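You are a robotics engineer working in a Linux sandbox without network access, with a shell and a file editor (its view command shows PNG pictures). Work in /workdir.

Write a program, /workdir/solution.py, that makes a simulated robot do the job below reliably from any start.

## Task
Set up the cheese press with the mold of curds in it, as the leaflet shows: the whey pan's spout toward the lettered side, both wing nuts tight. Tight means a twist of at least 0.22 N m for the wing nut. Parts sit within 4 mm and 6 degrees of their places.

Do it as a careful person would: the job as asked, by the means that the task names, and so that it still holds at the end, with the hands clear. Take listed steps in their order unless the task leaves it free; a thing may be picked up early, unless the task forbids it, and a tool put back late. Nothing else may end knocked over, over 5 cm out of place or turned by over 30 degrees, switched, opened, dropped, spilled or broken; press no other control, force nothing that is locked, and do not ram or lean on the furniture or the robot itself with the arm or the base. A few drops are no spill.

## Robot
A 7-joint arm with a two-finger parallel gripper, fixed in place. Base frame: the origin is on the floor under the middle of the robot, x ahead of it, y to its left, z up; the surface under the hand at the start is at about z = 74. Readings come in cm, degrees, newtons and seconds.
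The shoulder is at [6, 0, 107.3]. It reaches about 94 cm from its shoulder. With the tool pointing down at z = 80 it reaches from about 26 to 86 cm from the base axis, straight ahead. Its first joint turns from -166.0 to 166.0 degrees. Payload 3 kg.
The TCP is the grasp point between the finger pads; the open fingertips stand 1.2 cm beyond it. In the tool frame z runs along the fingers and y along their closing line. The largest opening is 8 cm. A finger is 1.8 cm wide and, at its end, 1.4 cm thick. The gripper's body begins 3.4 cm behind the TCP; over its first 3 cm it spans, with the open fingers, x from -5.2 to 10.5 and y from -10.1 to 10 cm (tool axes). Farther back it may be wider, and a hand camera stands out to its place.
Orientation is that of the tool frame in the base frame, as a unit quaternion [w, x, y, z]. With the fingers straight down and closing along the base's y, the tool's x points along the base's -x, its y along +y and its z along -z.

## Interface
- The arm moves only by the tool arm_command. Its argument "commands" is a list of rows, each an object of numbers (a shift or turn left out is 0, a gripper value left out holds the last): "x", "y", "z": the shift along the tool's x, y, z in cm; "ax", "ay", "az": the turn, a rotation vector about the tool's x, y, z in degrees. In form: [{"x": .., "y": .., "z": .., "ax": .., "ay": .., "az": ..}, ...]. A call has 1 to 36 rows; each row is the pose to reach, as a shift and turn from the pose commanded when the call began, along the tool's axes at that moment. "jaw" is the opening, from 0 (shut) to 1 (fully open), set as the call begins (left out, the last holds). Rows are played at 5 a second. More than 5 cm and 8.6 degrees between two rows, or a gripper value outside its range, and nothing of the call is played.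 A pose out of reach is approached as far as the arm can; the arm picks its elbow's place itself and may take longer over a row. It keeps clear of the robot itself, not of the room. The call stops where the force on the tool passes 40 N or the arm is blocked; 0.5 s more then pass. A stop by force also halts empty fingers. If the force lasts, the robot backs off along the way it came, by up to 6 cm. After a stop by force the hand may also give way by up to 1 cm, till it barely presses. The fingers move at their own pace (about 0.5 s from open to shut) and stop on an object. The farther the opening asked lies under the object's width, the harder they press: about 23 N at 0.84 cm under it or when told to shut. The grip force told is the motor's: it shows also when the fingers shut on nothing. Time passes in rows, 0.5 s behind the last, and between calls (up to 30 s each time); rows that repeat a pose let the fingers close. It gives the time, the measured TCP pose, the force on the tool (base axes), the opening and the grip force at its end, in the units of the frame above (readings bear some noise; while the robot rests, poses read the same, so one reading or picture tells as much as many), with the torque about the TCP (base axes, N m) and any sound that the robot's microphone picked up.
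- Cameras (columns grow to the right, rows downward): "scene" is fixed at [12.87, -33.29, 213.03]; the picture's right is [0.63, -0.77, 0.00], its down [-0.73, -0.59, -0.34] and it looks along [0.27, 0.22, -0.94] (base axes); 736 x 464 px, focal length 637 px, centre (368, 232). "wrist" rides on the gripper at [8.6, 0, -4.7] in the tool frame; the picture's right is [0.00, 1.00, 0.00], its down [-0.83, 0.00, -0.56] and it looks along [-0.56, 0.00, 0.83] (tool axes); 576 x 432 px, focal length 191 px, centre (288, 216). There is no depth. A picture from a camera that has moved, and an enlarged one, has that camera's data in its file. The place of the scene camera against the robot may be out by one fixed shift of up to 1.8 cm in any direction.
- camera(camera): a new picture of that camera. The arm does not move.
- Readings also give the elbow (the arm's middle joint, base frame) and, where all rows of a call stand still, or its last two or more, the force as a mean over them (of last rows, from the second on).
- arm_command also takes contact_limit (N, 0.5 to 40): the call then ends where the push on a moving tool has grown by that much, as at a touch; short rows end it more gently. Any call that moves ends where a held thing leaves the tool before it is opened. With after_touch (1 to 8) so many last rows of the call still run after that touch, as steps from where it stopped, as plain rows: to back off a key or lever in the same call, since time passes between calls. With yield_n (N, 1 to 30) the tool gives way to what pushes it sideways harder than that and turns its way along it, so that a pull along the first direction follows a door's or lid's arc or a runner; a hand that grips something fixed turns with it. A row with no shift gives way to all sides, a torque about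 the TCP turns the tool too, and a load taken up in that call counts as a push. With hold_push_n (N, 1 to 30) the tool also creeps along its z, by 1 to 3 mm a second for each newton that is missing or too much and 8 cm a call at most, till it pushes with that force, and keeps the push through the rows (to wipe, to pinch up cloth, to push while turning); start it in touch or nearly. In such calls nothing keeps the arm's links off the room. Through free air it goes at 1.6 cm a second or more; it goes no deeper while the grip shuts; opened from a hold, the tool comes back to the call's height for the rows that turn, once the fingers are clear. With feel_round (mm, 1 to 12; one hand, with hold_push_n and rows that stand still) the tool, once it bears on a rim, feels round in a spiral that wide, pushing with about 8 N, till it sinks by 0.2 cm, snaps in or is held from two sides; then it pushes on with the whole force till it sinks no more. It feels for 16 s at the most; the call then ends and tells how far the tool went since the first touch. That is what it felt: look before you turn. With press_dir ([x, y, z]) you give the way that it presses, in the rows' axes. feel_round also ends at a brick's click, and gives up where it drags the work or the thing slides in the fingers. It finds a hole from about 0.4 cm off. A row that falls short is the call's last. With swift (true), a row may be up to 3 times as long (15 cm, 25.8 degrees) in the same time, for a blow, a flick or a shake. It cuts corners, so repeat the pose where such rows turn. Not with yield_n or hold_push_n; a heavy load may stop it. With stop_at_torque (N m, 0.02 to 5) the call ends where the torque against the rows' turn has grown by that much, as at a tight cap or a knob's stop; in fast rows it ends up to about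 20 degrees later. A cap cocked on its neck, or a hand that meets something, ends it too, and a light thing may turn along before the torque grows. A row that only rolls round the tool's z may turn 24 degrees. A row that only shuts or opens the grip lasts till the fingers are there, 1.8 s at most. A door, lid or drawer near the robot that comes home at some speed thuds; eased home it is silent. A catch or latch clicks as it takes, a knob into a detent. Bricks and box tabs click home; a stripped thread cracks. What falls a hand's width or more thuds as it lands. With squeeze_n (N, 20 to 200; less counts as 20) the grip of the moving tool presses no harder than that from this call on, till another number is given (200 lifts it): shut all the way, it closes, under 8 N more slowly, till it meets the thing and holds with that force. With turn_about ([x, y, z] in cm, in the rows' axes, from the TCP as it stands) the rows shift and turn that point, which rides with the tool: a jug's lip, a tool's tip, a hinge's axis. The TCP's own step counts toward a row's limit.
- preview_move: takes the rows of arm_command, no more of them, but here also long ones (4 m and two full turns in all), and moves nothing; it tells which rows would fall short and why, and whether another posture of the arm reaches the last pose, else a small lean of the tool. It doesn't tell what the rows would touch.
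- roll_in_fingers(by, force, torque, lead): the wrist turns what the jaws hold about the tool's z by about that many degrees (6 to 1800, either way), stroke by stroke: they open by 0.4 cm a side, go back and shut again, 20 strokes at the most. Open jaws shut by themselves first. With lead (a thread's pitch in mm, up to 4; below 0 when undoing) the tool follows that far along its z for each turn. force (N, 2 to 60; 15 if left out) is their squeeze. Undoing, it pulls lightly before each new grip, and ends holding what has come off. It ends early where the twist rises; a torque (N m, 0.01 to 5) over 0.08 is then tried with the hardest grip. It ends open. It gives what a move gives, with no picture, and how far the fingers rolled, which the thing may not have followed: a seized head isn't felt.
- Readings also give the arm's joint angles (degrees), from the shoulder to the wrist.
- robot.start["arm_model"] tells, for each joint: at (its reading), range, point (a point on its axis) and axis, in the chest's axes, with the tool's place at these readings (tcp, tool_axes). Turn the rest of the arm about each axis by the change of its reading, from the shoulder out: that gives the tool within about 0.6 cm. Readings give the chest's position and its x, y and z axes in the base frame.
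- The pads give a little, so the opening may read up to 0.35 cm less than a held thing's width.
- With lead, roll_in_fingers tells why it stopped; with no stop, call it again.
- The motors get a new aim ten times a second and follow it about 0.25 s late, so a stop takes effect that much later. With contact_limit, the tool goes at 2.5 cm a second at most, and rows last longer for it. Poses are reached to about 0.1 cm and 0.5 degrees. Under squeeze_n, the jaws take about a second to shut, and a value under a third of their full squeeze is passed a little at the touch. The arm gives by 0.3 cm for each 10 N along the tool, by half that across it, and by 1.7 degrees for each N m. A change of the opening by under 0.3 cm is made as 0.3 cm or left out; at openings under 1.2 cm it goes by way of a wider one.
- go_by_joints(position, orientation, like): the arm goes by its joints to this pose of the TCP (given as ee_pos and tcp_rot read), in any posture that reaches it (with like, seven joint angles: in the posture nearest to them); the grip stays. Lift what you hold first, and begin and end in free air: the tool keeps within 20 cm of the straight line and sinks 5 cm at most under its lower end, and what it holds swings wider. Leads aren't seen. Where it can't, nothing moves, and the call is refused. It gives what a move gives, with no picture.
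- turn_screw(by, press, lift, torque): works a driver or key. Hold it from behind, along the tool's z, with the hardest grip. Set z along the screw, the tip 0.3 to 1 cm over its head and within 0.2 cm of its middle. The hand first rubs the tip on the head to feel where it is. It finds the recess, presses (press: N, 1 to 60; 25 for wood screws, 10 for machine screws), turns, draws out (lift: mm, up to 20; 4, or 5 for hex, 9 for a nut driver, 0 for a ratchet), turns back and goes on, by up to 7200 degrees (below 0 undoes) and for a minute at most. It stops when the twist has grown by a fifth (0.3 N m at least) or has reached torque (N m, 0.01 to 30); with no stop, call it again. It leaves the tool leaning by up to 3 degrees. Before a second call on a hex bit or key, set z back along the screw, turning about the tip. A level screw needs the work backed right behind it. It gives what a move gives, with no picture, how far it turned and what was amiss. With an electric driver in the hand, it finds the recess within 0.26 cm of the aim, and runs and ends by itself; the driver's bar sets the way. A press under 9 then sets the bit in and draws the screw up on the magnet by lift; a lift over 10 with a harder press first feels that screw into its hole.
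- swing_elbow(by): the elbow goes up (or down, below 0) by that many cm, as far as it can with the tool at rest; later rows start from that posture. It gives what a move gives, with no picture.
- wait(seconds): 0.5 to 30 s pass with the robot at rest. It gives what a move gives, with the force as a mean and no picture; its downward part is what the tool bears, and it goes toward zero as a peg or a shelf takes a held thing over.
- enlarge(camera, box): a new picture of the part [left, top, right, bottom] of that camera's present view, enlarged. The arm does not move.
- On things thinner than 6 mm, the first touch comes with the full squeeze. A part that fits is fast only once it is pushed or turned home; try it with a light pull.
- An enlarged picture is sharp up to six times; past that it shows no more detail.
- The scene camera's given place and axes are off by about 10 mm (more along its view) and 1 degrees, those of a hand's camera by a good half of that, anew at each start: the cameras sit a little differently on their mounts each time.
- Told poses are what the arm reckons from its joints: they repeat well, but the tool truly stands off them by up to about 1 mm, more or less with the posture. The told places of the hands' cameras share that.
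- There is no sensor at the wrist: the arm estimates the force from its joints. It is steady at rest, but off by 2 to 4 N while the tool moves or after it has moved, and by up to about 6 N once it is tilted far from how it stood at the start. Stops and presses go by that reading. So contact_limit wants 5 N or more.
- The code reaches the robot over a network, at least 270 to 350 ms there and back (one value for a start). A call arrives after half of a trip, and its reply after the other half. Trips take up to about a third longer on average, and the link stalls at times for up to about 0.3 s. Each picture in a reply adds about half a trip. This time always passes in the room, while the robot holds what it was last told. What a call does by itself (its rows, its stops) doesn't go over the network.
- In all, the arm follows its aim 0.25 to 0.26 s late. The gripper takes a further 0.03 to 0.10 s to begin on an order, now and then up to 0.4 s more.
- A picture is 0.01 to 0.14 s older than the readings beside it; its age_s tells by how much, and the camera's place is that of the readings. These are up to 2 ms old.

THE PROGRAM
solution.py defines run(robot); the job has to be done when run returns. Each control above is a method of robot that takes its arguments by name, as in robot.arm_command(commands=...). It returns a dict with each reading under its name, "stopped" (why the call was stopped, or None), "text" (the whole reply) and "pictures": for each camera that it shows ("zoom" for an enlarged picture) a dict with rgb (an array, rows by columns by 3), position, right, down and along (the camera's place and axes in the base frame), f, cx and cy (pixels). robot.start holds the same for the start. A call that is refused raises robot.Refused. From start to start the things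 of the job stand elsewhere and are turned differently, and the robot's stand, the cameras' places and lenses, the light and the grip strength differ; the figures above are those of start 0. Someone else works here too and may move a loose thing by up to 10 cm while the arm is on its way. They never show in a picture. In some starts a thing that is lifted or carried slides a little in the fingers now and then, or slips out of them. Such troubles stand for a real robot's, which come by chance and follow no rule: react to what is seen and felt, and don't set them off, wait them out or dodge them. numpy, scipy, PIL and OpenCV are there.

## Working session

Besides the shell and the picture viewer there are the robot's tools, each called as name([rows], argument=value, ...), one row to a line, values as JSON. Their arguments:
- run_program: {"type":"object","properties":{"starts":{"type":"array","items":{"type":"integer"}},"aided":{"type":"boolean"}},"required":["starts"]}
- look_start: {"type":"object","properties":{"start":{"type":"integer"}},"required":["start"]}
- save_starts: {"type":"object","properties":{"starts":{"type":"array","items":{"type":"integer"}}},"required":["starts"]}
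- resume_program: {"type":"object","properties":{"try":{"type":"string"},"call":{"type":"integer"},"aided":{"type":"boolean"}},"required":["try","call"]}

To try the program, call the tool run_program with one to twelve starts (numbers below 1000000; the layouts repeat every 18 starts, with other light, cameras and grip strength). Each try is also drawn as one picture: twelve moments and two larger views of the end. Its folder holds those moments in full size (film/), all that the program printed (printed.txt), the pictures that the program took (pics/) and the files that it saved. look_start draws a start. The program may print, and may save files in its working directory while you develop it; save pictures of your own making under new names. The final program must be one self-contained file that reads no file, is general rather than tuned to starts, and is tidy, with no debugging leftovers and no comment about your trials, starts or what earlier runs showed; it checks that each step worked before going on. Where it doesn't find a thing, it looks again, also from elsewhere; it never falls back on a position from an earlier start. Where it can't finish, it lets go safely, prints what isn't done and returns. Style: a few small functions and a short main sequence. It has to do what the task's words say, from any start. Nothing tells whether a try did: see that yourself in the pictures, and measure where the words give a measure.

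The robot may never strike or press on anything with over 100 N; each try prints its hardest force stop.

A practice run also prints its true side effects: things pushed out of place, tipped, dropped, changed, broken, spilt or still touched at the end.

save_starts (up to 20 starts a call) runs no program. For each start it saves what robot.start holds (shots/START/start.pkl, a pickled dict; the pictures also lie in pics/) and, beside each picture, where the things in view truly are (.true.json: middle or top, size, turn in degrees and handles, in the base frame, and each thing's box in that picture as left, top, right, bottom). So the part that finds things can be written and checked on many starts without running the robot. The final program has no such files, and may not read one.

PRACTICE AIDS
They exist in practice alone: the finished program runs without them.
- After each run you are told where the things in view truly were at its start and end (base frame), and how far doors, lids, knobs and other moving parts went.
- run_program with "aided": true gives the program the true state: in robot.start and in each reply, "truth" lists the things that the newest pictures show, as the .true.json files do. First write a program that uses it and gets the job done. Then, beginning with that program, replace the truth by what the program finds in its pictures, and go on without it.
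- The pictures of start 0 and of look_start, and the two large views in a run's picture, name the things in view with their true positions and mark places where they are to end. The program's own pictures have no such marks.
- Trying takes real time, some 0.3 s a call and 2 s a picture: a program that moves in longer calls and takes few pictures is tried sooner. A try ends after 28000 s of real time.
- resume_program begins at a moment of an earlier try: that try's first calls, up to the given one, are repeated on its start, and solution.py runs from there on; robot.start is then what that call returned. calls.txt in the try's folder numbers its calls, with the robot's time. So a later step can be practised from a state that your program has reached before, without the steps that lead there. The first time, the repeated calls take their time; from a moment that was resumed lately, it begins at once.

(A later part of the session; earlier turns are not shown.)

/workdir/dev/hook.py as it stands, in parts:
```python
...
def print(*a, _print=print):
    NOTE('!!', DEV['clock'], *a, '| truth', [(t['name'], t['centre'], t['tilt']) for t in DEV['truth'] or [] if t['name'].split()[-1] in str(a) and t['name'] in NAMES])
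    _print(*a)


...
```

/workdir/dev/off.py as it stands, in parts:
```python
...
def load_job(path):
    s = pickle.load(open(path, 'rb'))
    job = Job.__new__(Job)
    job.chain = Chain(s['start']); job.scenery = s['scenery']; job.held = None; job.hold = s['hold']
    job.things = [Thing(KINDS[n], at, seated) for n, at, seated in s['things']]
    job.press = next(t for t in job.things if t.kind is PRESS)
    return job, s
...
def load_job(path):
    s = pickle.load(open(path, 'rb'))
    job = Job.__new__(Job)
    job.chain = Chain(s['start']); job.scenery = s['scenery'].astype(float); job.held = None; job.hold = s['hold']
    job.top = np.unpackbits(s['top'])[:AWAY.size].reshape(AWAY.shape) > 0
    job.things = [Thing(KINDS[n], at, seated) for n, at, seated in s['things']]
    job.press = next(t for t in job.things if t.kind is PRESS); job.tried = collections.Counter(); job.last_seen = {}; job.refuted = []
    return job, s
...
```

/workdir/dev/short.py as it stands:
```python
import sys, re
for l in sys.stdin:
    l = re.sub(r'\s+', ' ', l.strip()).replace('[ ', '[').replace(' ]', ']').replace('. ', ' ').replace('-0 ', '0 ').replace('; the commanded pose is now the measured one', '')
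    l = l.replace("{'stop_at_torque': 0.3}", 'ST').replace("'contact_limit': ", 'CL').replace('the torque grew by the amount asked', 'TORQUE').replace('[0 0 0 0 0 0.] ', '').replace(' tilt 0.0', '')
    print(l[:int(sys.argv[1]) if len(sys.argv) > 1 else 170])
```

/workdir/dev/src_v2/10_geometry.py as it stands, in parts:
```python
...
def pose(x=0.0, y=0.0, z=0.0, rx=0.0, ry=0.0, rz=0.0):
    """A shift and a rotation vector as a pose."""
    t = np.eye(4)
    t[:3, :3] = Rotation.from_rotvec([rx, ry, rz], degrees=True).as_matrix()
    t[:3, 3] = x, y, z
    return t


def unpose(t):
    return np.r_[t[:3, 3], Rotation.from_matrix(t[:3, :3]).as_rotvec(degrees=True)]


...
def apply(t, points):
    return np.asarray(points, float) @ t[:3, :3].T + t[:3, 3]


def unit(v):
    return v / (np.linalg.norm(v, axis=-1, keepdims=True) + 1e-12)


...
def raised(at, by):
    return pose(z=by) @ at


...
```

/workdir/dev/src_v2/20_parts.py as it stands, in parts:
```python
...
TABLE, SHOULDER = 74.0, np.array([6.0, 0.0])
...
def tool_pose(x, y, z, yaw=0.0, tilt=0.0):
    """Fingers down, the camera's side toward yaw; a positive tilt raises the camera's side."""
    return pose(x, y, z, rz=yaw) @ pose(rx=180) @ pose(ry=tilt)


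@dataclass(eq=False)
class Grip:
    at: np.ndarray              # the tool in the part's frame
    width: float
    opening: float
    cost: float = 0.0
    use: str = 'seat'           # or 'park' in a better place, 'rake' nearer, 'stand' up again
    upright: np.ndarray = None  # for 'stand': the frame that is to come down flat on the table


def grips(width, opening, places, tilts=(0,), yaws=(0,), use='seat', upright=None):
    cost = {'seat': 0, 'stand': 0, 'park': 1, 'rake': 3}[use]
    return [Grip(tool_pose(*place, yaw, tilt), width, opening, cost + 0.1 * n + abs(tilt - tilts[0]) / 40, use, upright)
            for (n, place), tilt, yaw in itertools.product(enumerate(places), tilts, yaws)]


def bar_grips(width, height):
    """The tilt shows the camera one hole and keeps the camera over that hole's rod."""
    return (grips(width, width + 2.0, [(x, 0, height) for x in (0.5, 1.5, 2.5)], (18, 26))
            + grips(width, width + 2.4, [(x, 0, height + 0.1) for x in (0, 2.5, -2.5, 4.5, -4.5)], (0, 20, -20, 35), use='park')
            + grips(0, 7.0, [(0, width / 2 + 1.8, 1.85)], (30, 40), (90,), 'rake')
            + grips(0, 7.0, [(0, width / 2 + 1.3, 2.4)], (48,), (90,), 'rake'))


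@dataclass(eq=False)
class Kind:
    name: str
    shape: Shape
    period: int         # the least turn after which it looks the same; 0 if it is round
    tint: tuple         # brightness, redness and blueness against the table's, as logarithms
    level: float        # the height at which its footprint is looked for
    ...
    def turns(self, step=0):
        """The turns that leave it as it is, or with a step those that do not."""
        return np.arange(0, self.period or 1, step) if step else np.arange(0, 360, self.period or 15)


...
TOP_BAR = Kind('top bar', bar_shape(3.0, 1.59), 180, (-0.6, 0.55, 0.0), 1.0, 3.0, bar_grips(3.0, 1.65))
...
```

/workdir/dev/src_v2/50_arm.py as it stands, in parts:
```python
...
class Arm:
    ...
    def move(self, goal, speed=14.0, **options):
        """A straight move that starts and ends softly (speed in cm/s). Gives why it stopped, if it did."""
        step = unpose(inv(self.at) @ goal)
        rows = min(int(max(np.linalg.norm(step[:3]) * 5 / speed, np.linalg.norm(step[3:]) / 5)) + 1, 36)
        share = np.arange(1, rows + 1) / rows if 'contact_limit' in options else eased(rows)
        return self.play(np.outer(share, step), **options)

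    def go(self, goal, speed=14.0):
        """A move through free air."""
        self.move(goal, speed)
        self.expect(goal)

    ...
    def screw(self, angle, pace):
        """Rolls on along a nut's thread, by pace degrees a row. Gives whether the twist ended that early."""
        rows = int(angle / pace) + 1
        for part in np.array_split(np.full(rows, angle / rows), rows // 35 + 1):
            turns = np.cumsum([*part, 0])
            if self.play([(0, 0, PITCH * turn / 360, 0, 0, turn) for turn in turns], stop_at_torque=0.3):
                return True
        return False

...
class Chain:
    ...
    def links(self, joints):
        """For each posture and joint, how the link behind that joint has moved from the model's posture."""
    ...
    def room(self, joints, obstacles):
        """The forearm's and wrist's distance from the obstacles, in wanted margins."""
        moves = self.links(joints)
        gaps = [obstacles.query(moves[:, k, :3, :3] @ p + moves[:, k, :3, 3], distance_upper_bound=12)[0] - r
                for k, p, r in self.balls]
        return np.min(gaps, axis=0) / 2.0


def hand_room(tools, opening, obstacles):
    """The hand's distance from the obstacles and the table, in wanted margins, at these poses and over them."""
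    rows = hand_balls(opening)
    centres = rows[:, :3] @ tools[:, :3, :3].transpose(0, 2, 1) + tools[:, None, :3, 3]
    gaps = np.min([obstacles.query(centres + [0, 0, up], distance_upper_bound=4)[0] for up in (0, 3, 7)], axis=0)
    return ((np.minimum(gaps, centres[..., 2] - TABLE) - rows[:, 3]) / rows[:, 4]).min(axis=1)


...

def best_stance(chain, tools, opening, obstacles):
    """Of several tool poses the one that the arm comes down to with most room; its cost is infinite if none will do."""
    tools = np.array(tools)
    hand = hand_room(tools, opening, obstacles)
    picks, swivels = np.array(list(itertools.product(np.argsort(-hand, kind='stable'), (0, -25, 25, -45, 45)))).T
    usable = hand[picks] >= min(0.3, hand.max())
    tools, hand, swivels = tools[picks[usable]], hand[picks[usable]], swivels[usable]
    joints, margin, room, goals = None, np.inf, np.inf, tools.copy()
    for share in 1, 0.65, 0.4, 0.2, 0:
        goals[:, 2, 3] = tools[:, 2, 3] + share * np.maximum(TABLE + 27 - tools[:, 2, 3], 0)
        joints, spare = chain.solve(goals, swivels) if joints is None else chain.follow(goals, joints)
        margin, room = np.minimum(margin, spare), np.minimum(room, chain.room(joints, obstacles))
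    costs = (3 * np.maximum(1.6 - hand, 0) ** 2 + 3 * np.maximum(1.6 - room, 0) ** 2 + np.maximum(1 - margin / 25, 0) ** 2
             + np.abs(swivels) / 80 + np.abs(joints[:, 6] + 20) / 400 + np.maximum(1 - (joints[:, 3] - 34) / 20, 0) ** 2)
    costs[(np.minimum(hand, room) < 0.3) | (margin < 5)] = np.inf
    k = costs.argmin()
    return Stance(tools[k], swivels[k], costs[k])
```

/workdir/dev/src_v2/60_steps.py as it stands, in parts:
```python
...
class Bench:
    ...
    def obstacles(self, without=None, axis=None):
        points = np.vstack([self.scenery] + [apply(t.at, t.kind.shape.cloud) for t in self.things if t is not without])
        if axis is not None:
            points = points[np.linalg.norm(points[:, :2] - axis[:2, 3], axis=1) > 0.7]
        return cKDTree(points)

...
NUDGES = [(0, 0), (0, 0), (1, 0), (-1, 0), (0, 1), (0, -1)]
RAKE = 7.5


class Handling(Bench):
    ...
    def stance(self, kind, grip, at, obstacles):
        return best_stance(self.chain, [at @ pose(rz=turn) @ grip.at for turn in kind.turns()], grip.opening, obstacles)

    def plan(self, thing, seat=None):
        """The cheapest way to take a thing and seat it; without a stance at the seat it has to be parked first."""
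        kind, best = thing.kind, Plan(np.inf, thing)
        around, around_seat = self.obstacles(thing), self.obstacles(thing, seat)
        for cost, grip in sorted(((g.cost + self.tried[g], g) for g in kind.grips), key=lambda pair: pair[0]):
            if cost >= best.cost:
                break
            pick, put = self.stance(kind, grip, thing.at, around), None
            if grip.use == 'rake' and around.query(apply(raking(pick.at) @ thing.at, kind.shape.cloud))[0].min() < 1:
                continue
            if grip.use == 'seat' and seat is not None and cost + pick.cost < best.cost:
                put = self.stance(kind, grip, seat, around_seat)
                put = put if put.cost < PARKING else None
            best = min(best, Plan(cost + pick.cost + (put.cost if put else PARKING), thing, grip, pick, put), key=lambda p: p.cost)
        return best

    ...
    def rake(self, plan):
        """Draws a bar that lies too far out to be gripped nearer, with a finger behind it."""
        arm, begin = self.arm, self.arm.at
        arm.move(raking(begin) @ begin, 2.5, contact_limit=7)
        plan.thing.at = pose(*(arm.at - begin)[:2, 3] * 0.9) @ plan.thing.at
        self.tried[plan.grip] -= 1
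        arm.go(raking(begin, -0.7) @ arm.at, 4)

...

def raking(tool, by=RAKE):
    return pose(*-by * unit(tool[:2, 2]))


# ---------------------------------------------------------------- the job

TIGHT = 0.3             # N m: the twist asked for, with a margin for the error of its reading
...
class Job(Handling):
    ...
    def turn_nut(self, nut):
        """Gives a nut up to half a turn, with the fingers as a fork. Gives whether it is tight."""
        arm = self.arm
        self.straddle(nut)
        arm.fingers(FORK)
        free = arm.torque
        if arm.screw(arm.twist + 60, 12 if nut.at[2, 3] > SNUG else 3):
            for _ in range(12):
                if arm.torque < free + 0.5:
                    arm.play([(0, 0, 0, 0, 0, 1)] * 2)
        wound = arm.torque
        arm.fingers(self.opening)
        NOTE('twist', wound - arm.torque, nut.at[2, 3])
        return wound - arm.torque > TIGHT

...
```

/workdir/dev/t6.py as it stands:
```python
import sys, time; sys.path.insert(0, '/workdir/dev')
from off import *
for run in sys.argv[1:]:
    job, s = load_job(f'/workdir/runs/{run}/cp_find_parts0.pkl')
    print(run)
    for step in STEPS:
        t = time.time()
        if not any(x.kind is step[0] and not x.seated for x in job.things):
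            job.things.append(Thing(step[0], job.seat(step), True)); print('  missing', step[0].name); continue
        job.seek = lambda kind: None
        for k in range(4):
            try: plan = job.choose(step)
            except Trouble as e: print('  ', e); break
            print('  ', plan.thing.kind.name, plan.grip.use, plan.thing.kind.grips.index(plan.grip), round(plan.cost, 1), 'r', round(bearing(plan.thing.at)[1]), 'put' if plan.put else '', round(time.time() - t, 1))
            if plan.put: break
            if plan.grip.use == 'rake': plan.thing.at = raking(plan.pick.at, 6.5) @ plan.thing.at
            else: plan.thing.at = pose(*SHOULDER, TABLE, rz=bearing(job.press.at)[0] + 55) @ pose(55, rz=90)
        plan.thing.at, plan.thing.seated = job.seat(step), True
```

```bash
cd /workdir; sed -n 303,341p runs/025_start41/log.txt | python3 dev/short.py 190
```

```text
fit p119 press spring q 0.57 at [39.13 37.83 90.8] moved [0.12 -0.01 0 0 0 -0.] err [0.23 -0.07 0.] -0.0 true tilt 0
== checkpoint put7 call 275 clock 557.4 real 708
> reach top bar g27 rake cost 10.6 sw -25
#276 561s arm 2 [1.09 0 -4.88 0 0 0.] -> [38.99 37.83 103.81] F [-0.6 1.1 -1.4] M [-0.03 -0.06 -0.02] w 3.96 0.1 -16
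#277 569s arm 36 [-32.99 13.84 -7.36 58.67 -11.41 -142.01] -> [39.16 74.37 103.75] F [-1 -1.5 0.3] M [0.1 0.06 -0.04] w 3.96 0.1 [56 37 13 82 -16 30 -144]
#278 572s arm 12 [2.19 -6.48 2.87 4.21 7.45 -27.32] -> [37.04 81.5 103.69] F [0.5 -1.6 -0.4] M [0.07 0.1 0.14] w 3.96 0.0 [58 49 17 66 -24 27 -166]
#279 574s go_ 0 -> [37.11 81.45 103.85] F [-1.2 -0.8 -2.1] M [0.07 0.05 -0.11] w 3.96 0.0 [78 48 -13 67 15 26 -186]
#280 576s go_ 0 -> [37.1 81.47 103.79] F [0.7 0.2 -0.9] M [-0.04 0.12 0.01] w 3.96 0.0 [82 49 -20 67 24 27 -191]
#281 577s arm 2 {'jaw': 0.88} -> [37.12 81.46 103.8] F [0.9 0.2 -0.8] M [-0.03 0.14 0.01] w 6.97 0.1 -191
fit p120 top bar q 0.89 at [36.02 78.37 74.] moved [-0.02 0 0 0 0 -0.04] err [0.12 -0.03 0.] -0.2 true tilt 0
#283 588s arm 36 [-14.09 0.02 16.88 -0.09 0.02 0.09] {CL12} -> [37.12 81.5 81.85] F [-0.5 -0.1 -1.3] M [0.02 0.01 0.] w 6.97 0.2 [78 71 -12 59 26 12 -194]
fit p121 top bar q 0.96 at [36 78.4 74.] moved [0.02 -0.02 0 0 0 -0.02] err [0.1 0 0.] -0.2 true tilt 0
#285 591s arm 8 [-2.26 0.01 2.75 -0.08 0.03 0.13] {CL12} -> [37.19 81.51 78.25] F [0.3 -0.7 -0.5] M [0.03 0.18 0.05] w 6.97 0.1 [77 77 -12 53 25 11 -192]
#286 594s arm 6 [-1.61 0 1.92 0 0 0.] {CL8} -> [37.19 81.53 75.75] F [-0.2 0.9 0.5] M [-0.07 0.1 0.] w 6.97 0.2 -190
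> rake top bar g27 rake cost 10.6 sw -25
#287 598s arm 15 [-5.75 0 -4.82 0 0 -0.] {CL7} -> [33.88 74.83 75.81] F [0.6 0.9 0.7] M [-0.09 0.11 0.01] w 6.97 0.1 [72 64 -2 83 8 -7 -184] ['the wrist leant on something, up to 14 N']
#288 599s arm 1 [0.54 0 0.45 0 0 0.] -> [34.56 75.22 75.67] F [-0.3 -0.7 -1.9] M [0.04 0.02 0.01] w 6.97 0.1 -184 ['the wrist leant on something, up to 13 N']
> recover
#289 600s arm 2 {'jaw': 0.88} -> [34.55 75.24 75.7] F [-0.2 -0.6 -1.7] M [0.03 0.04 0.01] w 6.97 0.1 -184
#290 603s arm 11 [18.1 0.07 -21.56 0 0 0.] -> [34.64 75.18 103.92] F [-0.2 0.2 -1.5] M [0.08 0.1 -0.01] w 6.97 0.1 [75 33 -6 92 5 15 -181] ['the wrist leant on something, up to 13 N']
> reach top bar g0 seat cost 0.2 sw 0
#291 610s arm 28 [-2.45 0.08 -2.02 -43.61 -17.4 78.88] -> [33.5 72.21 103.89] F [0.7 -1 1.3] M [0.19 0.02 0.05] w 6.97 0.0 [88 54 -31 48 7 83 -90]
#292 612s go_ 0 -> [33.37 72.23 103.81] F [2.1 0.9 -0.1] M [0.06 0.23 -0.01] w 6.97 0.1 [74 51 0 46 -18 85 -82]
#293 614s arm 2 {'jaw': 0.62} -> [33.38 72.23 103.81] F [1.8 0.6 -0.1] M [0.09 0.23 0.01] w 4.97 0.0 -82
fit p122 top bar q 0.99 at [33.5 72.23 74.] moved [-0.02 -0.01 0 0 0 0.21] err [0.1 -0.07 0.] -0.0 true tilt 0
#295 624s arm 36 [-6.42 -0.06 21.28 0.19 0.04 -0.15] {CL12} -> [33.82 72.18 81.58] F [-0.3 0.9 1.8] M [0.02 -0.08 0.01] w 4.97 0.1 [72 63 0 58 -20 62 -75]
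fit p123 top bar q 0.95 at [33.51 72.25 74.] moved [0 -0.02 0 0 0 -0.01] err [0.11 -0.05 0.] -0.0 true tilt 0
#297 628s arm 7 [-1.03 0.03 3.31 0.17 0.02 -0.11] {CL12} -> [33.86 72.08 78.07] F [1.9 -0.3 1.] M [0.19 0.18 0.03] w 4.97 0.1 -75
#298 630s arm 6 [-0.77 0 2.38 0 0 -0.] {CL8} -> [33.96 72.1 75.64] F [1 0.1 0.9] M [-0.02 0.07 0.04] w 4.97 0.0 -74
#299 631s arm 2 {'jaw': 0.0, 'squeeze_n': 200} -> [33.95 72.08 75.62] F [1.1 0.9 1.6] M [-0.08 0.11 0.04] w 2.97 32.2 -74
#300 633s arm 3 [0.93 0 -2.85 0 0 0.] -> [33.94 72.06 78.6] F [0.7 0.7 -0.5] M [-0.03 0.07 0.01] w 2.97 31.9 -75
fit p124 top bar q 0.97 at [33.52 72.27 77.]7 moved [0 -0.02 0 0.03 0.06 -0.02] err [0.12 -0.03 -0.] 0.0 true tilt 0
fit p124 top bar q 0.99 at [33.52 72.27 76.99] tilt 0.1 moved [-0.01 -0.02 0 0.05 0.08 -0.01] err [0.12 -0.03 -0.01] 0.0 true tilt 0
#302 637s arm 10 [7.99 -0.04 -24.76 0 0 -0.] -> [33.83 72.04 104.57] F [0.1 0.4 -1.] M [0.07 -0.01 -0.03] w 2.97 31.7 [72 51 3 46 -20 85 -82]
#303 640s arm 13 [10.6 23.59 3.36 -14.14 0.13 43.4] -> [35.38 45.99 104.57] F [0.4 1.3 -2.] M [-0.08 -0.11 0.06] w 2.97 31.9 [67 7 -5 112 -14 73 -45]
fit p125 top bar q 0.97 at [35.27 46.55 102.96] tilt 0.28 moved [-0.05 0.11 0.06 -0.17 -0.3 -0.13] err [0.17 -0.05 0.06] 0.4 true tilt 0
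fit p125 top bar q 0.96 at [35.27 46.54 102.93] tilt 0.21 moved [0.08 0.11 0.25 -0.11 -2.19 -0.12] err [0.17 -0.06 0.03] 0.5 true tilt 0
fit p126 cheese press q 0.19 at [35.43 46.54 74.] moved [-0.05 0.03 0 0 0 0.21] err [-0.15 3.06 0.] -7.3 true tilt 0
fit p127 cheese press q 0.95 at [35.66 43.48 74.] moved [-0.36 -0.37 0 0 0 2.22] err [0.08 0.01 0.] -0.3 true tilt 0
```

```bash
cd /workdir; grep -c 'leant' runs/02[2-5]*/log.txt | grep -v ':0'; grep -h -o "\['[a-z][^]]*\]$" runs/02[2-5]*/log.txt | sed 's/[0-9]\+/N/g' | sort | uniq -c | sort -rn | head; grep -h -A2 '^> rake' runs/025_start{38,52}/log.txt | python3 dev/short.py 200
cat > dev/t8.py <<'EOF'
import sys; sys.path.insert(0, '/workdir/dev')
from off import *
job, s = load_job('/workdir/runs/025_start41/cp_put7.pkl')
bar = next(t for t in job.things if t.kind is TOP_BAR)
ob = job.obstacles(bar)
a, b = np.array([77, 77, -12, 53, 25, 11, -192.]), np.array([72, 64, -2, 83, 8, -7, -184.])
J = a + np.linspace(0, 1, 6)[:, None] * (b - a)
print('room cm', job.chain.room(J, ob) * 2)
moves = job.chain.links(J[-1:])
for k, p, r in job.chain.balls:
    c = apply(moves[0, k], p); d, i = ob.query(c); print(k, c, r, round(d - r, 1), ob.data[i])
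print(job.chain.limits)
EOF
python3 dev/t8.py
```

```text
runs/025_start41/log.txt:3
      9 ['heard: thud']
      3 ['the wrist leant on something, up to N N']
> rake top bar g28 rake cost 9.3 sw 0
#265 555s arm 15 [-5.02 0 -5.57 0 0 -0.] {CL7} -> [37.04 78.24 76.42] F [2 -1.5 -0.1] M [0.14 0.33 0.26] w 7.0 0.0 [77 73 -20 62 -55 5 -95] stopped in row 7: TOUCH; the commanded pose now lies on the
#266 556s arm 1 [0.47 0 0.52 0 0 0.] -> [37.46 78.84 76.35] F [0.6 -0.6 1.2] M [0 0.26 0.12] w 7.0 0.2 -98
--
> rake pressure bar g28 rake cost 9.7 sw 0
#189 430s arm 15 [-5.02 0 -5.57 0 0 0.] {CL7} -> [41.31 72.75 76.52] F [-1.5 -0.4 5.3] M [0.44 0.22 -0.3] w 7.04 0.0 [82 71 -34 74 -52 -10 -92]
#190 431s arm 1 [0.47 0 0.52 0 0 -0.] -> [41.7 73.28 76.32] F [-1.3 -0.5 0.8] M [0.21 -0.4 -0.03] w 7.04 0.1 -94
room cm [ 2.19  0.98 -0.02 -0.92 -1.22 -1.59]
4 [25.97 56.41 86.06] 5 -0.6 [29.18 56.57 89.  ]
4 [21.92 58.35 86.26] 5 3.0 [29.18 56.57 89.  ]
4 [18.31 60.08 86.44] 5 6.5 [23.32 55.47 77.19]
4 [16.85 57.76 90.65] 4 8.2 [29.01 56.46 90.69]
4 [15.85 55.22 94.84] 4 9.9 [29.01 56.46 90.69]
4 [15.95 52.76 98.15] 4.2 11.3 [29.01 56.46 90.69]
4 [ 17.84  49.44 101.37] 5.5 10.0 [31.43 55.06 96.62]
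4 [ 20.44  45.18 105.38] 6 11.1 [31.75 55.01 97.13]
4 [ 19.94  41.2  111.2 ] 6 17.0 [31.75 55.01 97.13]
5 [30.03 64.58 88.88] 4.8 2.3 [32.5  57.98 89.06]
5 [29.05 62.21 91.94] 4.8 0.6 [30.98 57.35 90.62]
5 [28.06 59.83 95.  ] 4.8 0.3 [31.11 55.91 94.05]
5 [27.51 59.31 89.  ] 4.8 -1.6 [29.18 56.57 89.  ]
[[-164.  164.]
 [ -99.   99.]
 [-164.  164.]
 [   6.  174.]
 [-164.  164.]
 [ -33.  179.]
 [-209.  119.]]
```

```bash
cd /workdir; python3 - <<'EOF'
p='/workdir/dev/src/20_parts.py'; s=open(p).read()
old=s[s.index("@dataclass(eq=False)\nclass Grip"):s.index("@dataclass(eq=False)\nclass Kind")]
new='''@dataclass(eq=False)
class Grip:
    at: np.ndarray              # the tool in the part's frame
    width: float
    opening: float
    cost: float = 0.0
    use: str = 'seat'           # or 'park' in a better place, 'rake' nearer, 'stand' up again
    pull: float = 0.0           # for 'rake': how far
    upright: np.ndarray = None  # for 'stand': the frame that is to come down flat on the table

    def raking(self, tool, share=1.0):
        return pose(*-share * self.pull * unit(tool[:2, 2]))


def grips(width, opening, places, tilts=(0,), yaws=(0,), use='seat', **more):
    cost = {'seat': 0, 'stand': 0, 'park': 1, 'rake': 5 - more.get('pull', 0) / 4}[use]
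    return [Grip(tool_pose(*place, yaw, tilt), width, opening, cost + 0.1 * n + abs(tilt - tilts[0]) / 40, use, **more)
            for (n, place), tilt, yaw in itertools.product(enumerate(places), tilts, yaws)]


def bar_grips(width, height):
    """The tilt shows the camera one hole and keeps the camera over that hole's rod."""
    found = grips(width, width + 2.0, [(x, 0, height) for x in (0.5, 1.5, 2.5)], (18, 26))
    found += grips(width, width + 2.4, [(x, 0, height + 0.1) for x in (0, 2.5, -2.5, 4.5, -4.5)], (0, 20, -20, 35), use='park')
    for pull, (behind, z, tilts) in itertools.product((7.5, 4.5), ((1.8, 1.85, (30, 40)), (1.3, 2.4, (48,)))):
        found += grips(0, 7.0, [(x, width / 2 + behind, z) for x in (0, 6, -6)], tilts, (90,), 'rake', pull=pull)
    return found


'''
s=s.replace(old,new)
open(p,'w').write(s)

p='/workdir/dev/src/50_arm.py'; s=open(p).read()
s=s.replace("def best_stance(chain, tools, opening, obstacles):","def best_stance(chain, tools, grip, obstacles):")
s=s.replace("    hand = hand_room(tools, opening, obstacles)\n","    hand = np.min([hand_room(np.array([grip.raking(at, share) @ at for at in tools]), grip.opening, obstacles) for share in (0, 1)], axis=0)\n")
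s=s.replace('''    for share in 1, 0.65, 0.4, 0.2, 0:
        goals[:, 2, 3] = tools[:, 2, 3] + share * np.maximum(TABLE + 27 - tools[:, 2, 3], 0)
''','''    for up, back in (1, 0), (0.65, 0), (0.4, 0), (0.2, 0), (0, 0), (0, 1), (0.2, 1), (0.4, 1):
        if back and not grip.pull:
            break
        goals = np.array([raised(grip.raking(at, back) @ at, up * max(TABLE + 27 - at[2, 3], 0)) for at in tools])
''')
s=s.replace("joints, margin, room, goals = None, np.inf, np.inf, tools.copy()","joints, margin, room = None, np.inf, np.inf")
s=s.replace("stop_at_torque=0.3","stop_at_torque=0.5")
open(p,'w').write(s)

p='/workdir/dev/src/60_steps.py'; s=open(p).read()
s=s.replace("for turn in kind.turns()], grip.opening, obstacles)","for turn in kind.turns()], grip, obstacles)")
s=s.replace("apply(raking(pick.at) @ thing.at","apply(grip.raking(pick.at) @ thing.at")
s=s.replace("arm.move(raking(begin) @ begin, 2.5, contact_limit=7)","arm.move(plan.grip.raking(begin) @ begin, 2.5, contact_limit=9)")
s=s.replace("arm.go(raking(begin, -0.7) @ arm.at, 4)","arm.go(plan.grip.raking(begin, -0.1) @ arm.at, 4)")
s=s.replace('''def raking(tool, by=RAKE):
    return pose(*-by * unit(tool[:2, 2]))


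''','').replace("RAKE = 7.5\n","")
s=s.replace("free + 0.5","free + 2 * TIGHT")
open(p,'w').write(s)
p='/workdir/dev/t6.py'; s=open(p).read()
s=s.replace("raking(plan.pick.at, 6.5)","plan.grip.raking(plan.pick.at, 0.85)")
s=s.replace("            print('  ', plan.thing.kind.name,","            if plan.cost > 1.5: print('  ', plan.thing.kind.name, plan.grip.pull, unpose(plan.grip.at)[:3], plan.pick.swivel,")
open(p,'w').write(s)
EOF
python3 dev/t6.py 025_start{38,40,41,44,48,50,51,52} 022_start{28,29,31,35} 021_start27
```

```text
025_start38
   spring 0.0 [0.  0.  3.5] -45 seat 0 3.0 r 77 put 0.8
   top bar 7.5 [0.  2.8 2.4] 0 rake 32 9.3 r 84  0.9
   wing nut 0.0 [1.7 0.  2.3] 0 park 11 8.0 r 72  0.2
025_start40
   wing nut 0.0 [1.7 0.  2.3] 0 park 7 7.4 r 61  0.2
025_start41
   top bar 7.5 [-6.    3.3   1.85] -25 rake 31 10.7 r 84  0.9
025_start44
   wing nut 0.0 [0. 0. 2.] 0 park 3 7.7 r 57  0.2
025_start48
   top bar 0.0 [2.5  0.   1.65] -25 seat 4 1.5 r 78 put 0.3
   wing nut 0.0 [0. 0. 2.] 45 seat 0 2.4 r 65 put 0.2
025_start50
   wing nut 0.0 [0. 0. 2.] 45 seat 0 4.1 r 51 put 0.2
025_start51
   wing nut 0.0 [0. 0. 2.] -45 seat 0 2.0 r 66 put 0.2
025_start52
   top bar 0.0 [0.5  0.   1.65] 0 seat 0 6.1 r 74  1.6
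   pressure bar 7.5 [0.  3.4 2.4] 0 rake 32 9.5 r 85  2.4
022_start28
   pusher block 0.0 [0.  0.  3.8] 0 seat 6 1.8 r 87 put 0.8
022_start29
022_start31
  missing mold
   wing nut 0.0 [0. 0. 2.] -25 seat 0 2.3 r 58 put 0.2
022_start35
021_start27
  missing mold
```

```bash
cd /workdir; ls; ls dev dev/src; wc -l dev/src/*
```

```text
dev
pics
runs
shots
solution.py
start0
dev:
a.png
b.png
build.py
collect.py
found_18.pkl
found_19.pkl
found_20.pkl
found_21.pkl
found_22.pkl
found_23.pkl
found_24.pkl
found_25.pkl
found_26.pkl
grid.py
hook.py
m1.py
m2.py
m3.py
m4.py
m_scene0.png
m_scene1.png
m_scene2.png
m_wrist0.png
m_wrist1.png
m_wrist2.png
main0.py
main1.py
main2.py
main3.py
main4.py
main5.py
main6.py
main7.py
main8.py
map_18.png
map_19.png
map_20.png
map_21.png
map_22.png
map_23.png
map_24.png
map_25.png
map_26.png
meas.py
mksurvey.py
mont.py
off.py
press.pkl
press2.pkl
rep.py
short.py
src
src_v1
src_v2
sum3.py
sv_18.pkl
sv_19.pkl
sv_20.pkl
sv_21.pkl
sv_22.pkl
sv_23.pkl
sv_24.pkl
sv_25.pkl
sv_26.pkl
t1.py
t2.py
t3.py
t4.py
t5.py
t6.py
t7.py
t8.py
tq.py

dev/src:
10_geometry.py
20_parts.py
30_vision.py
40_find.py
50_arm.py
60_steps.py
  136 dev/src/10_geometry.py
  162 dev/src/20_parts.py
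  177 dev/src/30_vision.py
  139 dev/src/40_find.py
  300 dev/src/50_arm.py
  483 dev/src/60_steps.py
 1397 total
```

```bash
cd /workdir; cat dev/src/10_geometry.py dev/src/20_parts.py
```

```text
import collections
import contextlib
import functools
import itertools
from dataclasses import dataclass, replace

import cv2
import numpy as np
from scipy.optimize import least_squares
from scipy.spatial import ConvexHull, cKDTree
from scipy.spatial.transform import Rotation

# ---------------------------------------------------------------- poses (4 x 4, cm, degrees)


def pose(x=0.0, y=0.0, z=0.0, rx=0.0, ry=0.0, rz=0.0):
    """A shift and a rotation vector as a pose."""
    t = np.eye(4)
    t[:3, :3] = Rotation.from_rotvec([rx, ry, rz], degrees=True).as_matrix()
    t[:3, 3] = x, y, z
    return t


def unpose(t):
    return np.r_[t[:3, 3], Rotation.from_matrix(t[:3, :3]).as_rotvec(degrees=True)]


def inv(t):
    return np.linalg.inv(t)


def apply(t, points):
    return np.asarray(points, float) @ t[:3, :3].T + t[:3, 3]


def unit(v):
    return v / (np.linalg.norm(v, axis=-1, keepdims=True) + 1e-12)


def heading(v):
    return np.degrees(np.arctan2(v[1], v[0]))


def wrap(angle, period=360):
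    return (angle + period / 2) % period - period / 2


def near(a, b, shift, turn):
    step = unpose(inv(a) @ b)
    return np.linalg.norm(step[:3]) < shift and np.linalg.norm(step[3:]) < turn


def apart(a, b):
    return np.linalg.norm(a[:2, 3] - b[:2, 3])


def raised(at, by):
    return pose(z=by) @ at


# ---------------------------------------------------------------- shapes


def hull(points):
    """Vertices and outward triangles of a convex solid."""
    points = np.array(points, float)
    solid = ConvexHull(points)
    faces = solid.simplices.copy()
    a, b, c = points[faces].transpose(1, 0, 2)
    flipped = np.sum(np.cross(b - a, c - a) * solid.equations[:, :3], axis=1) < 0
    faces[flipped] = faces[flipped, ::-1]
    return points, faces


def block(xs, ys, zs, chamfer=0.0):
    corners = np.array(list(itertools.product(xs, ys, zs)), float)
    inward = chamfer * np.sign(corners.mean(axis=0) - corners)
    return hull(np.vstack([corners + inward * keep for keep in 1 - np.eye(3)]) if chamfer else corners)


def lathe(profile, sides=40, x=0.0):
    """A (radius, z) profile, outside going up, turned round the z axis; four sides make it square."""
    turn = (np.arange(sides) + 0.5) * 2 * np.pi / sides
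    grow = 2 ** 0.5 if sides == 4 else 1
    points = [(x + grow * r * np.cos(a), grow * r * np.sin(a), z) for r, z in profile for a in turn]
    faces = []
    for ring, k in itertools.product(range(0, len(points) - sides, sides), range(sides)):
        a, b = ring + k, ring + (k + 1) % sides
        faces += [(a, b, b + sides), (a, b + sides, a + sides)]
    return np.array(points), np.array(faces)


class Shape:
    """A triangle mesh that knows which of its edges can show in a picture."""

    def __init__(self, *pieces):
        starts = np.cumsum([0] + [len(points) for points, _ in pieces])
        self.points = np.vstack([points for points, _ in pieces])
        faces = np.vstack([faces + start for (_, faces), start in zip(pieces, starts)])
        a, b, c = self.points[faces].transpose(1, 0, 2)
        normals = np.cross(b - a, c - a)
        real = np.linalg.norm(normals, axis=1) > 1e-9
        self.faces, normals = faces[real], unit(normals[real])
        sides = {}
        for face, normal in zip(self.faces, normals):
            for edge in itertools.combinations(sorted(face), 2):
                sides.setdefault(edge, []).append(normal)
        sides = {edge: n for edge, n in sides.items() if len(n) == 2 and n[0] @ n[1] < 0.9999}
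        self.edges, self.normals = np.array(list(sides)), np.array(list(sides.values()))
        self.sharp = np.sum(self.normals[:, 0] * self.normals[:, 1], axis=1) < 0.5
        self.low, self.high = self.points.min(axis=0), self.points.max(axis=0)

    def cloud(self):
        """Points on the surface, about 0.6 cm apart."""
        corners = self.points[self.faces]
        areas = np.linalg.norm(np.cross(corners[:, 1] - corners[:, 0], corners[:, 2] - corners[:, 0]), axis=1)
        random = np.random.default_rng(0)
        picks = random.choice(len(areas), int(8 * areas.sum()), p=areas / areas.sum())
        points = np.einsum('nk,nkj->nj', random.dirichlet([1, 1, 1], len(picks)), corners[picks])
        return points[np.unique(np.round(points / 0.6), axis=0, return_index=True)[1]]

    def outline(self, eye):
        """The end points' indices of the contours and creases that face an eye."""
        facing = np.einsum('eij,ej->ei', self.normals, eye - self.points[self.edges[:, 0]]) > 0
        return self.edges[(facing[:, 0] != facing[:, 1]) | (self.sharp & facing.all(axis=1))]

    def hides(self, eye, points):
        """Which of the points the shape hides from an eye."""
        a, b, c = (self.points[self.faces] - eye).transpose(1, 0, 2)
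        volume = np.sum(a * np.cross(b, c), axis=1)
        a, b, c, volume = (v[volume < 0] for v in (a, b, c, volume))
        rays = points - eye
        rays = rays - 0.08 * unit(rays)
        u, v, w = (rays @ np.cross(p, q).T for p, q in ((a, b), (b, c), (c, a)))
        return ((u <= 0) & (v <= 0) & (w <= 0) & (u + v + w < volume)).any(axis=1)


# ---------------------------------------------------------------- the things of the job
# Each frame has its origin under the thing's middle. In the press's frame the rods stand on the
# x axis, and the lettered side, the one with the two short cleats, faces -y, as the pan's spout does.

TABLE, SHOULDER = 74.0, np.array([6.0, 0.0])
BOARD, ROD_X, ROD_TOP = 3.38, 9.5, 23.13
PITCH = 0.125


def press_shape():
    cleat = BOARD, BOARD + 0.83
    pieces = [block((-12.96, 12.96), (-7.98, 8.47), (0, BOARD), 0.21), block((-4.48, 4.48), (6.52, 7.47), cleat, 0.16)]
    for s in (-1, 1):
        pieces += [block((s * 6.33, s * 7.27), (-4.47, 4.47), cleat, 0.16),
                   block((s * 3.03, s * 5.47), (-7.28, -6.33), cleat, 0.16),
                   lathe([(0.755, BOARD), (0.755, 4.0), (0, 4.0)], 6, s * ROD_X),
                   lathe([(0.405, 4.0), (0.405, ROD_TOP - 0.23), (0.303, ROD_TOP), (0, ROD_TOP)], 24, s * ROD_X)]
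    return Shape(*pieces)


def pan_shape():
    spout = -9.35, -6.05
    return Shape(lathe([(6.06, 0), (6.06, 1.97), (5.82, 1.97), (5.82, 0.4), (0, 0.4)], 4),
                 block((-1.35, 1.35), spout, (0.2, 0.4)), *[block((s * 1.17, s * 1.36), spout, (0.2, 1.2)) for s in (-1, 1)])


def bar_shape(width, height):
    holes = [lathe([(0.6, height), (0.52, height), (0.52, 0)], 24, s * ROD_X) for s in (-1, 1)]
    return Shape(block((-11.79, 11.79), (-width / 2, width / 2), (0, height)), *holes)


def nut_shape():
    wing = [(0.7, 1.25), (1.41, 2.42), (2.18, 2.42), (2.37, 1.62), (1.94, 0.82), (0.9, 0.45)]
    wings = [hull([(s * x, y, z) for x, z in wing for y in (-0.17, 0.17)]) for s in (-1, 1)]
    return Shape(lathe([(0.43, 0), (1.07, 0), (0.8, 1.25), (0.43, 1.25), (0.43, 0)], 32), *wings)


def tool_pose(x, y, z, yaw=0.0, tilt=0.0):
    """Fingers down, the camera's side toward yaw; a positive tilt raises the camera's side."""
    return pose(x, y, z, rz=yaw) @ pose(rx=180) @ pose(ry=tilt)


@dataclass(eq=False)
class Grip:
    at: np.ndarray              # the tool in the part's frame
    width: float
    opening: float
    cost: float = 0.0
    use: str = 'seat'           # or 'park' in a better place, 'rake' nearer, 'stand' up again
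    pull: float = 0.0           # for 'rake': how far
    upright: np.ndarray = None  # for 'stand': the frame that is to come down flat on the table

    def raking(self, tool, share=1.0):
        return pose(*-share * self.pull * unit(tool[:2, 2]))


def grips(width, opening, places, tilts=(0,), yaws=(0,), use='seat', **more):
    cost = {'seat': 0, 'stand': 0, 'park': 1, 'rake': 5 - more.get('pull', 0) / 4}[use]
    return [Grip(tool_pose(*place, yaw, tilt), width, opening, cost + 0.1 * n + abs(tilt - tilts[0]) / 40, use, **more)
            for (n, place), tilt, yaw in itertools.product(enumerate(places), tilts, yaws)]


def bar_grips(width, height):
    """The tilt shows the camera one hole and keeps the camera over that hole's rod."""
    found = grips(width, width + 2.0, [(x, 0, height) for x in (0.5, 1.5, 2.5)], (18, 26))
    found += grips(width, width + 2.4, [(x, 0, height + 0.1) for x in (0, 2.5, -2.5, 4.5, -4.5)], (0, 20, -20, 35), use='park')
    for pull, (behind, z, tilts) in itertools.product((7.5, 4.5), ((1.8, 1.85, (30, 40)), (1.3, 2.4, (48,)))):
        found += grips(0, 7.0, [(x, width / 2 + behind, z) for x in (0, 6, -6)], tilts, (90,), 'rake', pull=pull)
    return found


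@dataclass(eq=False)
class Kind:
    name: str
    shape: Shape
    period: int         # the least turn after which it looks the same; 0 if it is round
    tint: tuple         # brightness, redness and blueness against the table's, as logarithms
    level: float        # the height at which its footprint is looked for
    entry: float = 0.0  # how far over its seat its foot first meets something
    grips: list = ()
    clear: float = 1.0  # the share of its shape's edges that show well
    squeeze: int = 200

    def turns(self, step=0):
        """The turns that leave it as it is, or with a step those that do not."""
        return np.arange(0, self.period or 1, step) if step else np.arange(0, 360, self.period or 15)


def toppled(kind, period, rim, half, fall, lean, grip, more=()):
    """A kind once it has tipped over the rim of its foot toward +x by fall degrees.

    The grip (width, opening, place, tilt) lets the hand stand it up, till it leans so little that it rights itself.
    """
    def frame(angle):
        return pose(-half, ry=angle) @ pose(-rim, rz=90)

    width, opening, place, tilt = grip
    shape = Shape((apply(frame(fall), kind.shape.points), kind.shape.faces))
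    stand = grips(width, opening, [place], (tilt,), use='stand', upright=frame(fall - lean))
    return replace(kind, shape=shape, period=period, level=0.8 * rim, grips=stand + list(more))


TAN = 0.1, 0.085, -0.16
PRESS = Kind('press', press_shape(), 360, TAN, 3.0)
LEAFLET = Kind('leaflet', Shape(hull([(x, y + d, z) for x in (-21, 21) for y, z in ((-7.4, 0.15), (7.4, 26.3)) for d in (0, 0.05)])),
               360, (0.2, -0.05, 0.11), 0.0)
PAN = Kind('whey pan', pan_shape(), 360, (0.05, -0.09, 0.18), 1.0, 0.9,
           grips(0.24, 2.0, [(0, 6, 2.25), (2, 6, 2.25), (-2, 6, 2.25), (3.2, -6, 2.25), (-3.2, -6, 2.25)], (0, 12, -12), (0, 180))
           + grips(0.24, 2.0, [(6, 0, 2), (-6, 0, 2)], (0, 20), (90, 270), use='park'))
MOLD = Kind('mold', Shape(lathe([(0, 0), (5.26, 0), (5.26, 8.17), (4.91, 8.17), (4.91, 5.4), (0, 5.4)], 64)),
            0, (0.1, -0.04, 0.07), 4.0, 1.9, grips(0.35, 2.6, [(0, 5.08, 7.6)], (0, 15, 30), (0, 180)))
FOLLOWER = Kind('follower disc',
                Shape(lathe([(0, 0), (4.55, 0), (4.8, 0.25), (4.8, 1.48), (1.1, 1.48), (1.1, 3.08), (0.9, 3.28), (0, 3.28)], 64)),
                0, TAN, 1.2, 2.8, grips(2.2, 4.6, [(0, 0, 3.05)], (0, 12, -12, 24, 36)))
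PUSHER = Kind('pusher block', Shape(lathe([(0, 0), (2.7, 0), (2.7, 4.28), (2.59, 4.39), (0, 4.39)], 48)),
              0, (-0.65, 0.24, -0.08), 2.2, 1.9, grips(5.4, 7.8, [(0, 0, 3.8)], (0, 12, -12, 24, -24, 36, 48)))
PRESSURE_BAR = Kind('pressure bar', bar_shape(4.18, 1.78), 180, TAN, 1.2, 8.2, bar_grips(4.2, 1.7))
SPRING = Kind('spring', Shape(lathe([(0.7, 0), (0.9, 0), (1.02, 0.13), (1.02, 3.27), (0.92, 3.4), (0.8, 3.4), (0.7, 3.27), (0.7, 0)], 24)),
              0, (-0.2, -0.05, 0.12), 1.9, 6.4, grips(2.0, 4.0, [(0, 0, 3.5)], (0, 12, -12, 24, -24, 36)), 0.75)
TOP_BAR = Kind('top bar', bar_shape(3.0, 1.59), 180, (-0.6, 0.55, 0.0), 1.0, 3.0, bar_grips(3.0, 1.65))
NUT = Kind('wing nut', nut_shape(), 180, (-0.75, 0.15, -0.42), 1.2, 1.4,
           grips(4.8, 6.8, [(0, 0, 2.0)], yaws=(90,))
           + grips(4.8, 6.8, [(0, 0, 2.0)], (15, -15, 30), (90,), use='park')
           + grips(0.34, 2.4, [(1.7, 0, 2.3)], (0, 15, -15, 30), (0, 180), use='park'), squeeze=20)
TOPPLED = {
    SPRING: toppled(SPRING, 180, 1.02, 1.7, 90, 4, (2.0, 4.0, (1.2, 0, 1.65), -30),
                    grips(2.0, 4.0, [(0, 0, 1.6)], (0, 20, 35), use='park') + grips(3.4, 5.4, [(0, 0, 1.6)], (0, 20, 35), (90,), 'park')),
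    NUT: toppled(NUT, 360, 1.07, 1.47, 110.4, 32, (4.8, 6.8, (0.39, 0, 1.56), -28),
                 grips(4.8, 6.8, [(0.4, 0, 1.32)], (0, 15), (0, 180), 'park')),
    PUSHER: toppled(PUSHER, 360, 2.7, 2.2, 90, 0, (5.4, 7.8, (1.2, 0, 3.3), -35),
                    grips(5.4, 7.8, [(0, 0, 3.3)], (0, 25), (0, 180), 'park'))}
LARGEST_FIRST = [PAN, MOLD, PRESSURE_BAR, TOP_BAR, FOLLOWER, PUSHER, NUT, NUT, SPRING, SPRING]
ROD_END = Shape(lathe([(0.405, -1.2), (0.405, -0.23), (0.303, 0), (0, 0)], 24))

# The leaflet's steps: each part, and its place along the rods' line and over the table.
STEPS = [(PAN, 0, BOARD), (MOLD, 0, 3.8), (FOLLOWER, 0, 9.15), (PUSHER, 0, 10.63), (PRESSURE_BAR, 0, 15.0),
         (SPRING, -ROD_X, 16.8), (SPRING, ROD_X, 16.8), (TOP_BAR, 0, 20.2), (NUT, -ROD_X, 21.8), (NUT, ROD_X, 21.8)]


@dataclass(eq=False)
class Thing:
    kind: Kind
    at: np.ndarray
    seated: bool = False

    @property
    def points(self):
        return apply(self.at, self.kind.shape.points)


@functools.cache
def hand_shape(opening):
    """The hand as its camera sees it, a little oversize."""
    pieces = [block((-2.1, 2.1), (-10, 10), (-11, -3.4))]
    for s in (-1, 1):
        def corners(profile):
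            return [(x, s * (opening / 2 + y), z) for x in (-1.05, 1.05) for y, z in profile]
        pieces += [hull(corners([(-0.05, 1.25), (1.5, 1.25), (1.5, -0.6), (-0.05, -0.6)])),
                   hull(corners([(0.7, -0.4), (1.7, -0.4), (2.9, -2.2), (2.9, -3.5), (1.2, -3.5), (1.2, -2.0)]))]
    return Shape(*pieces)
```

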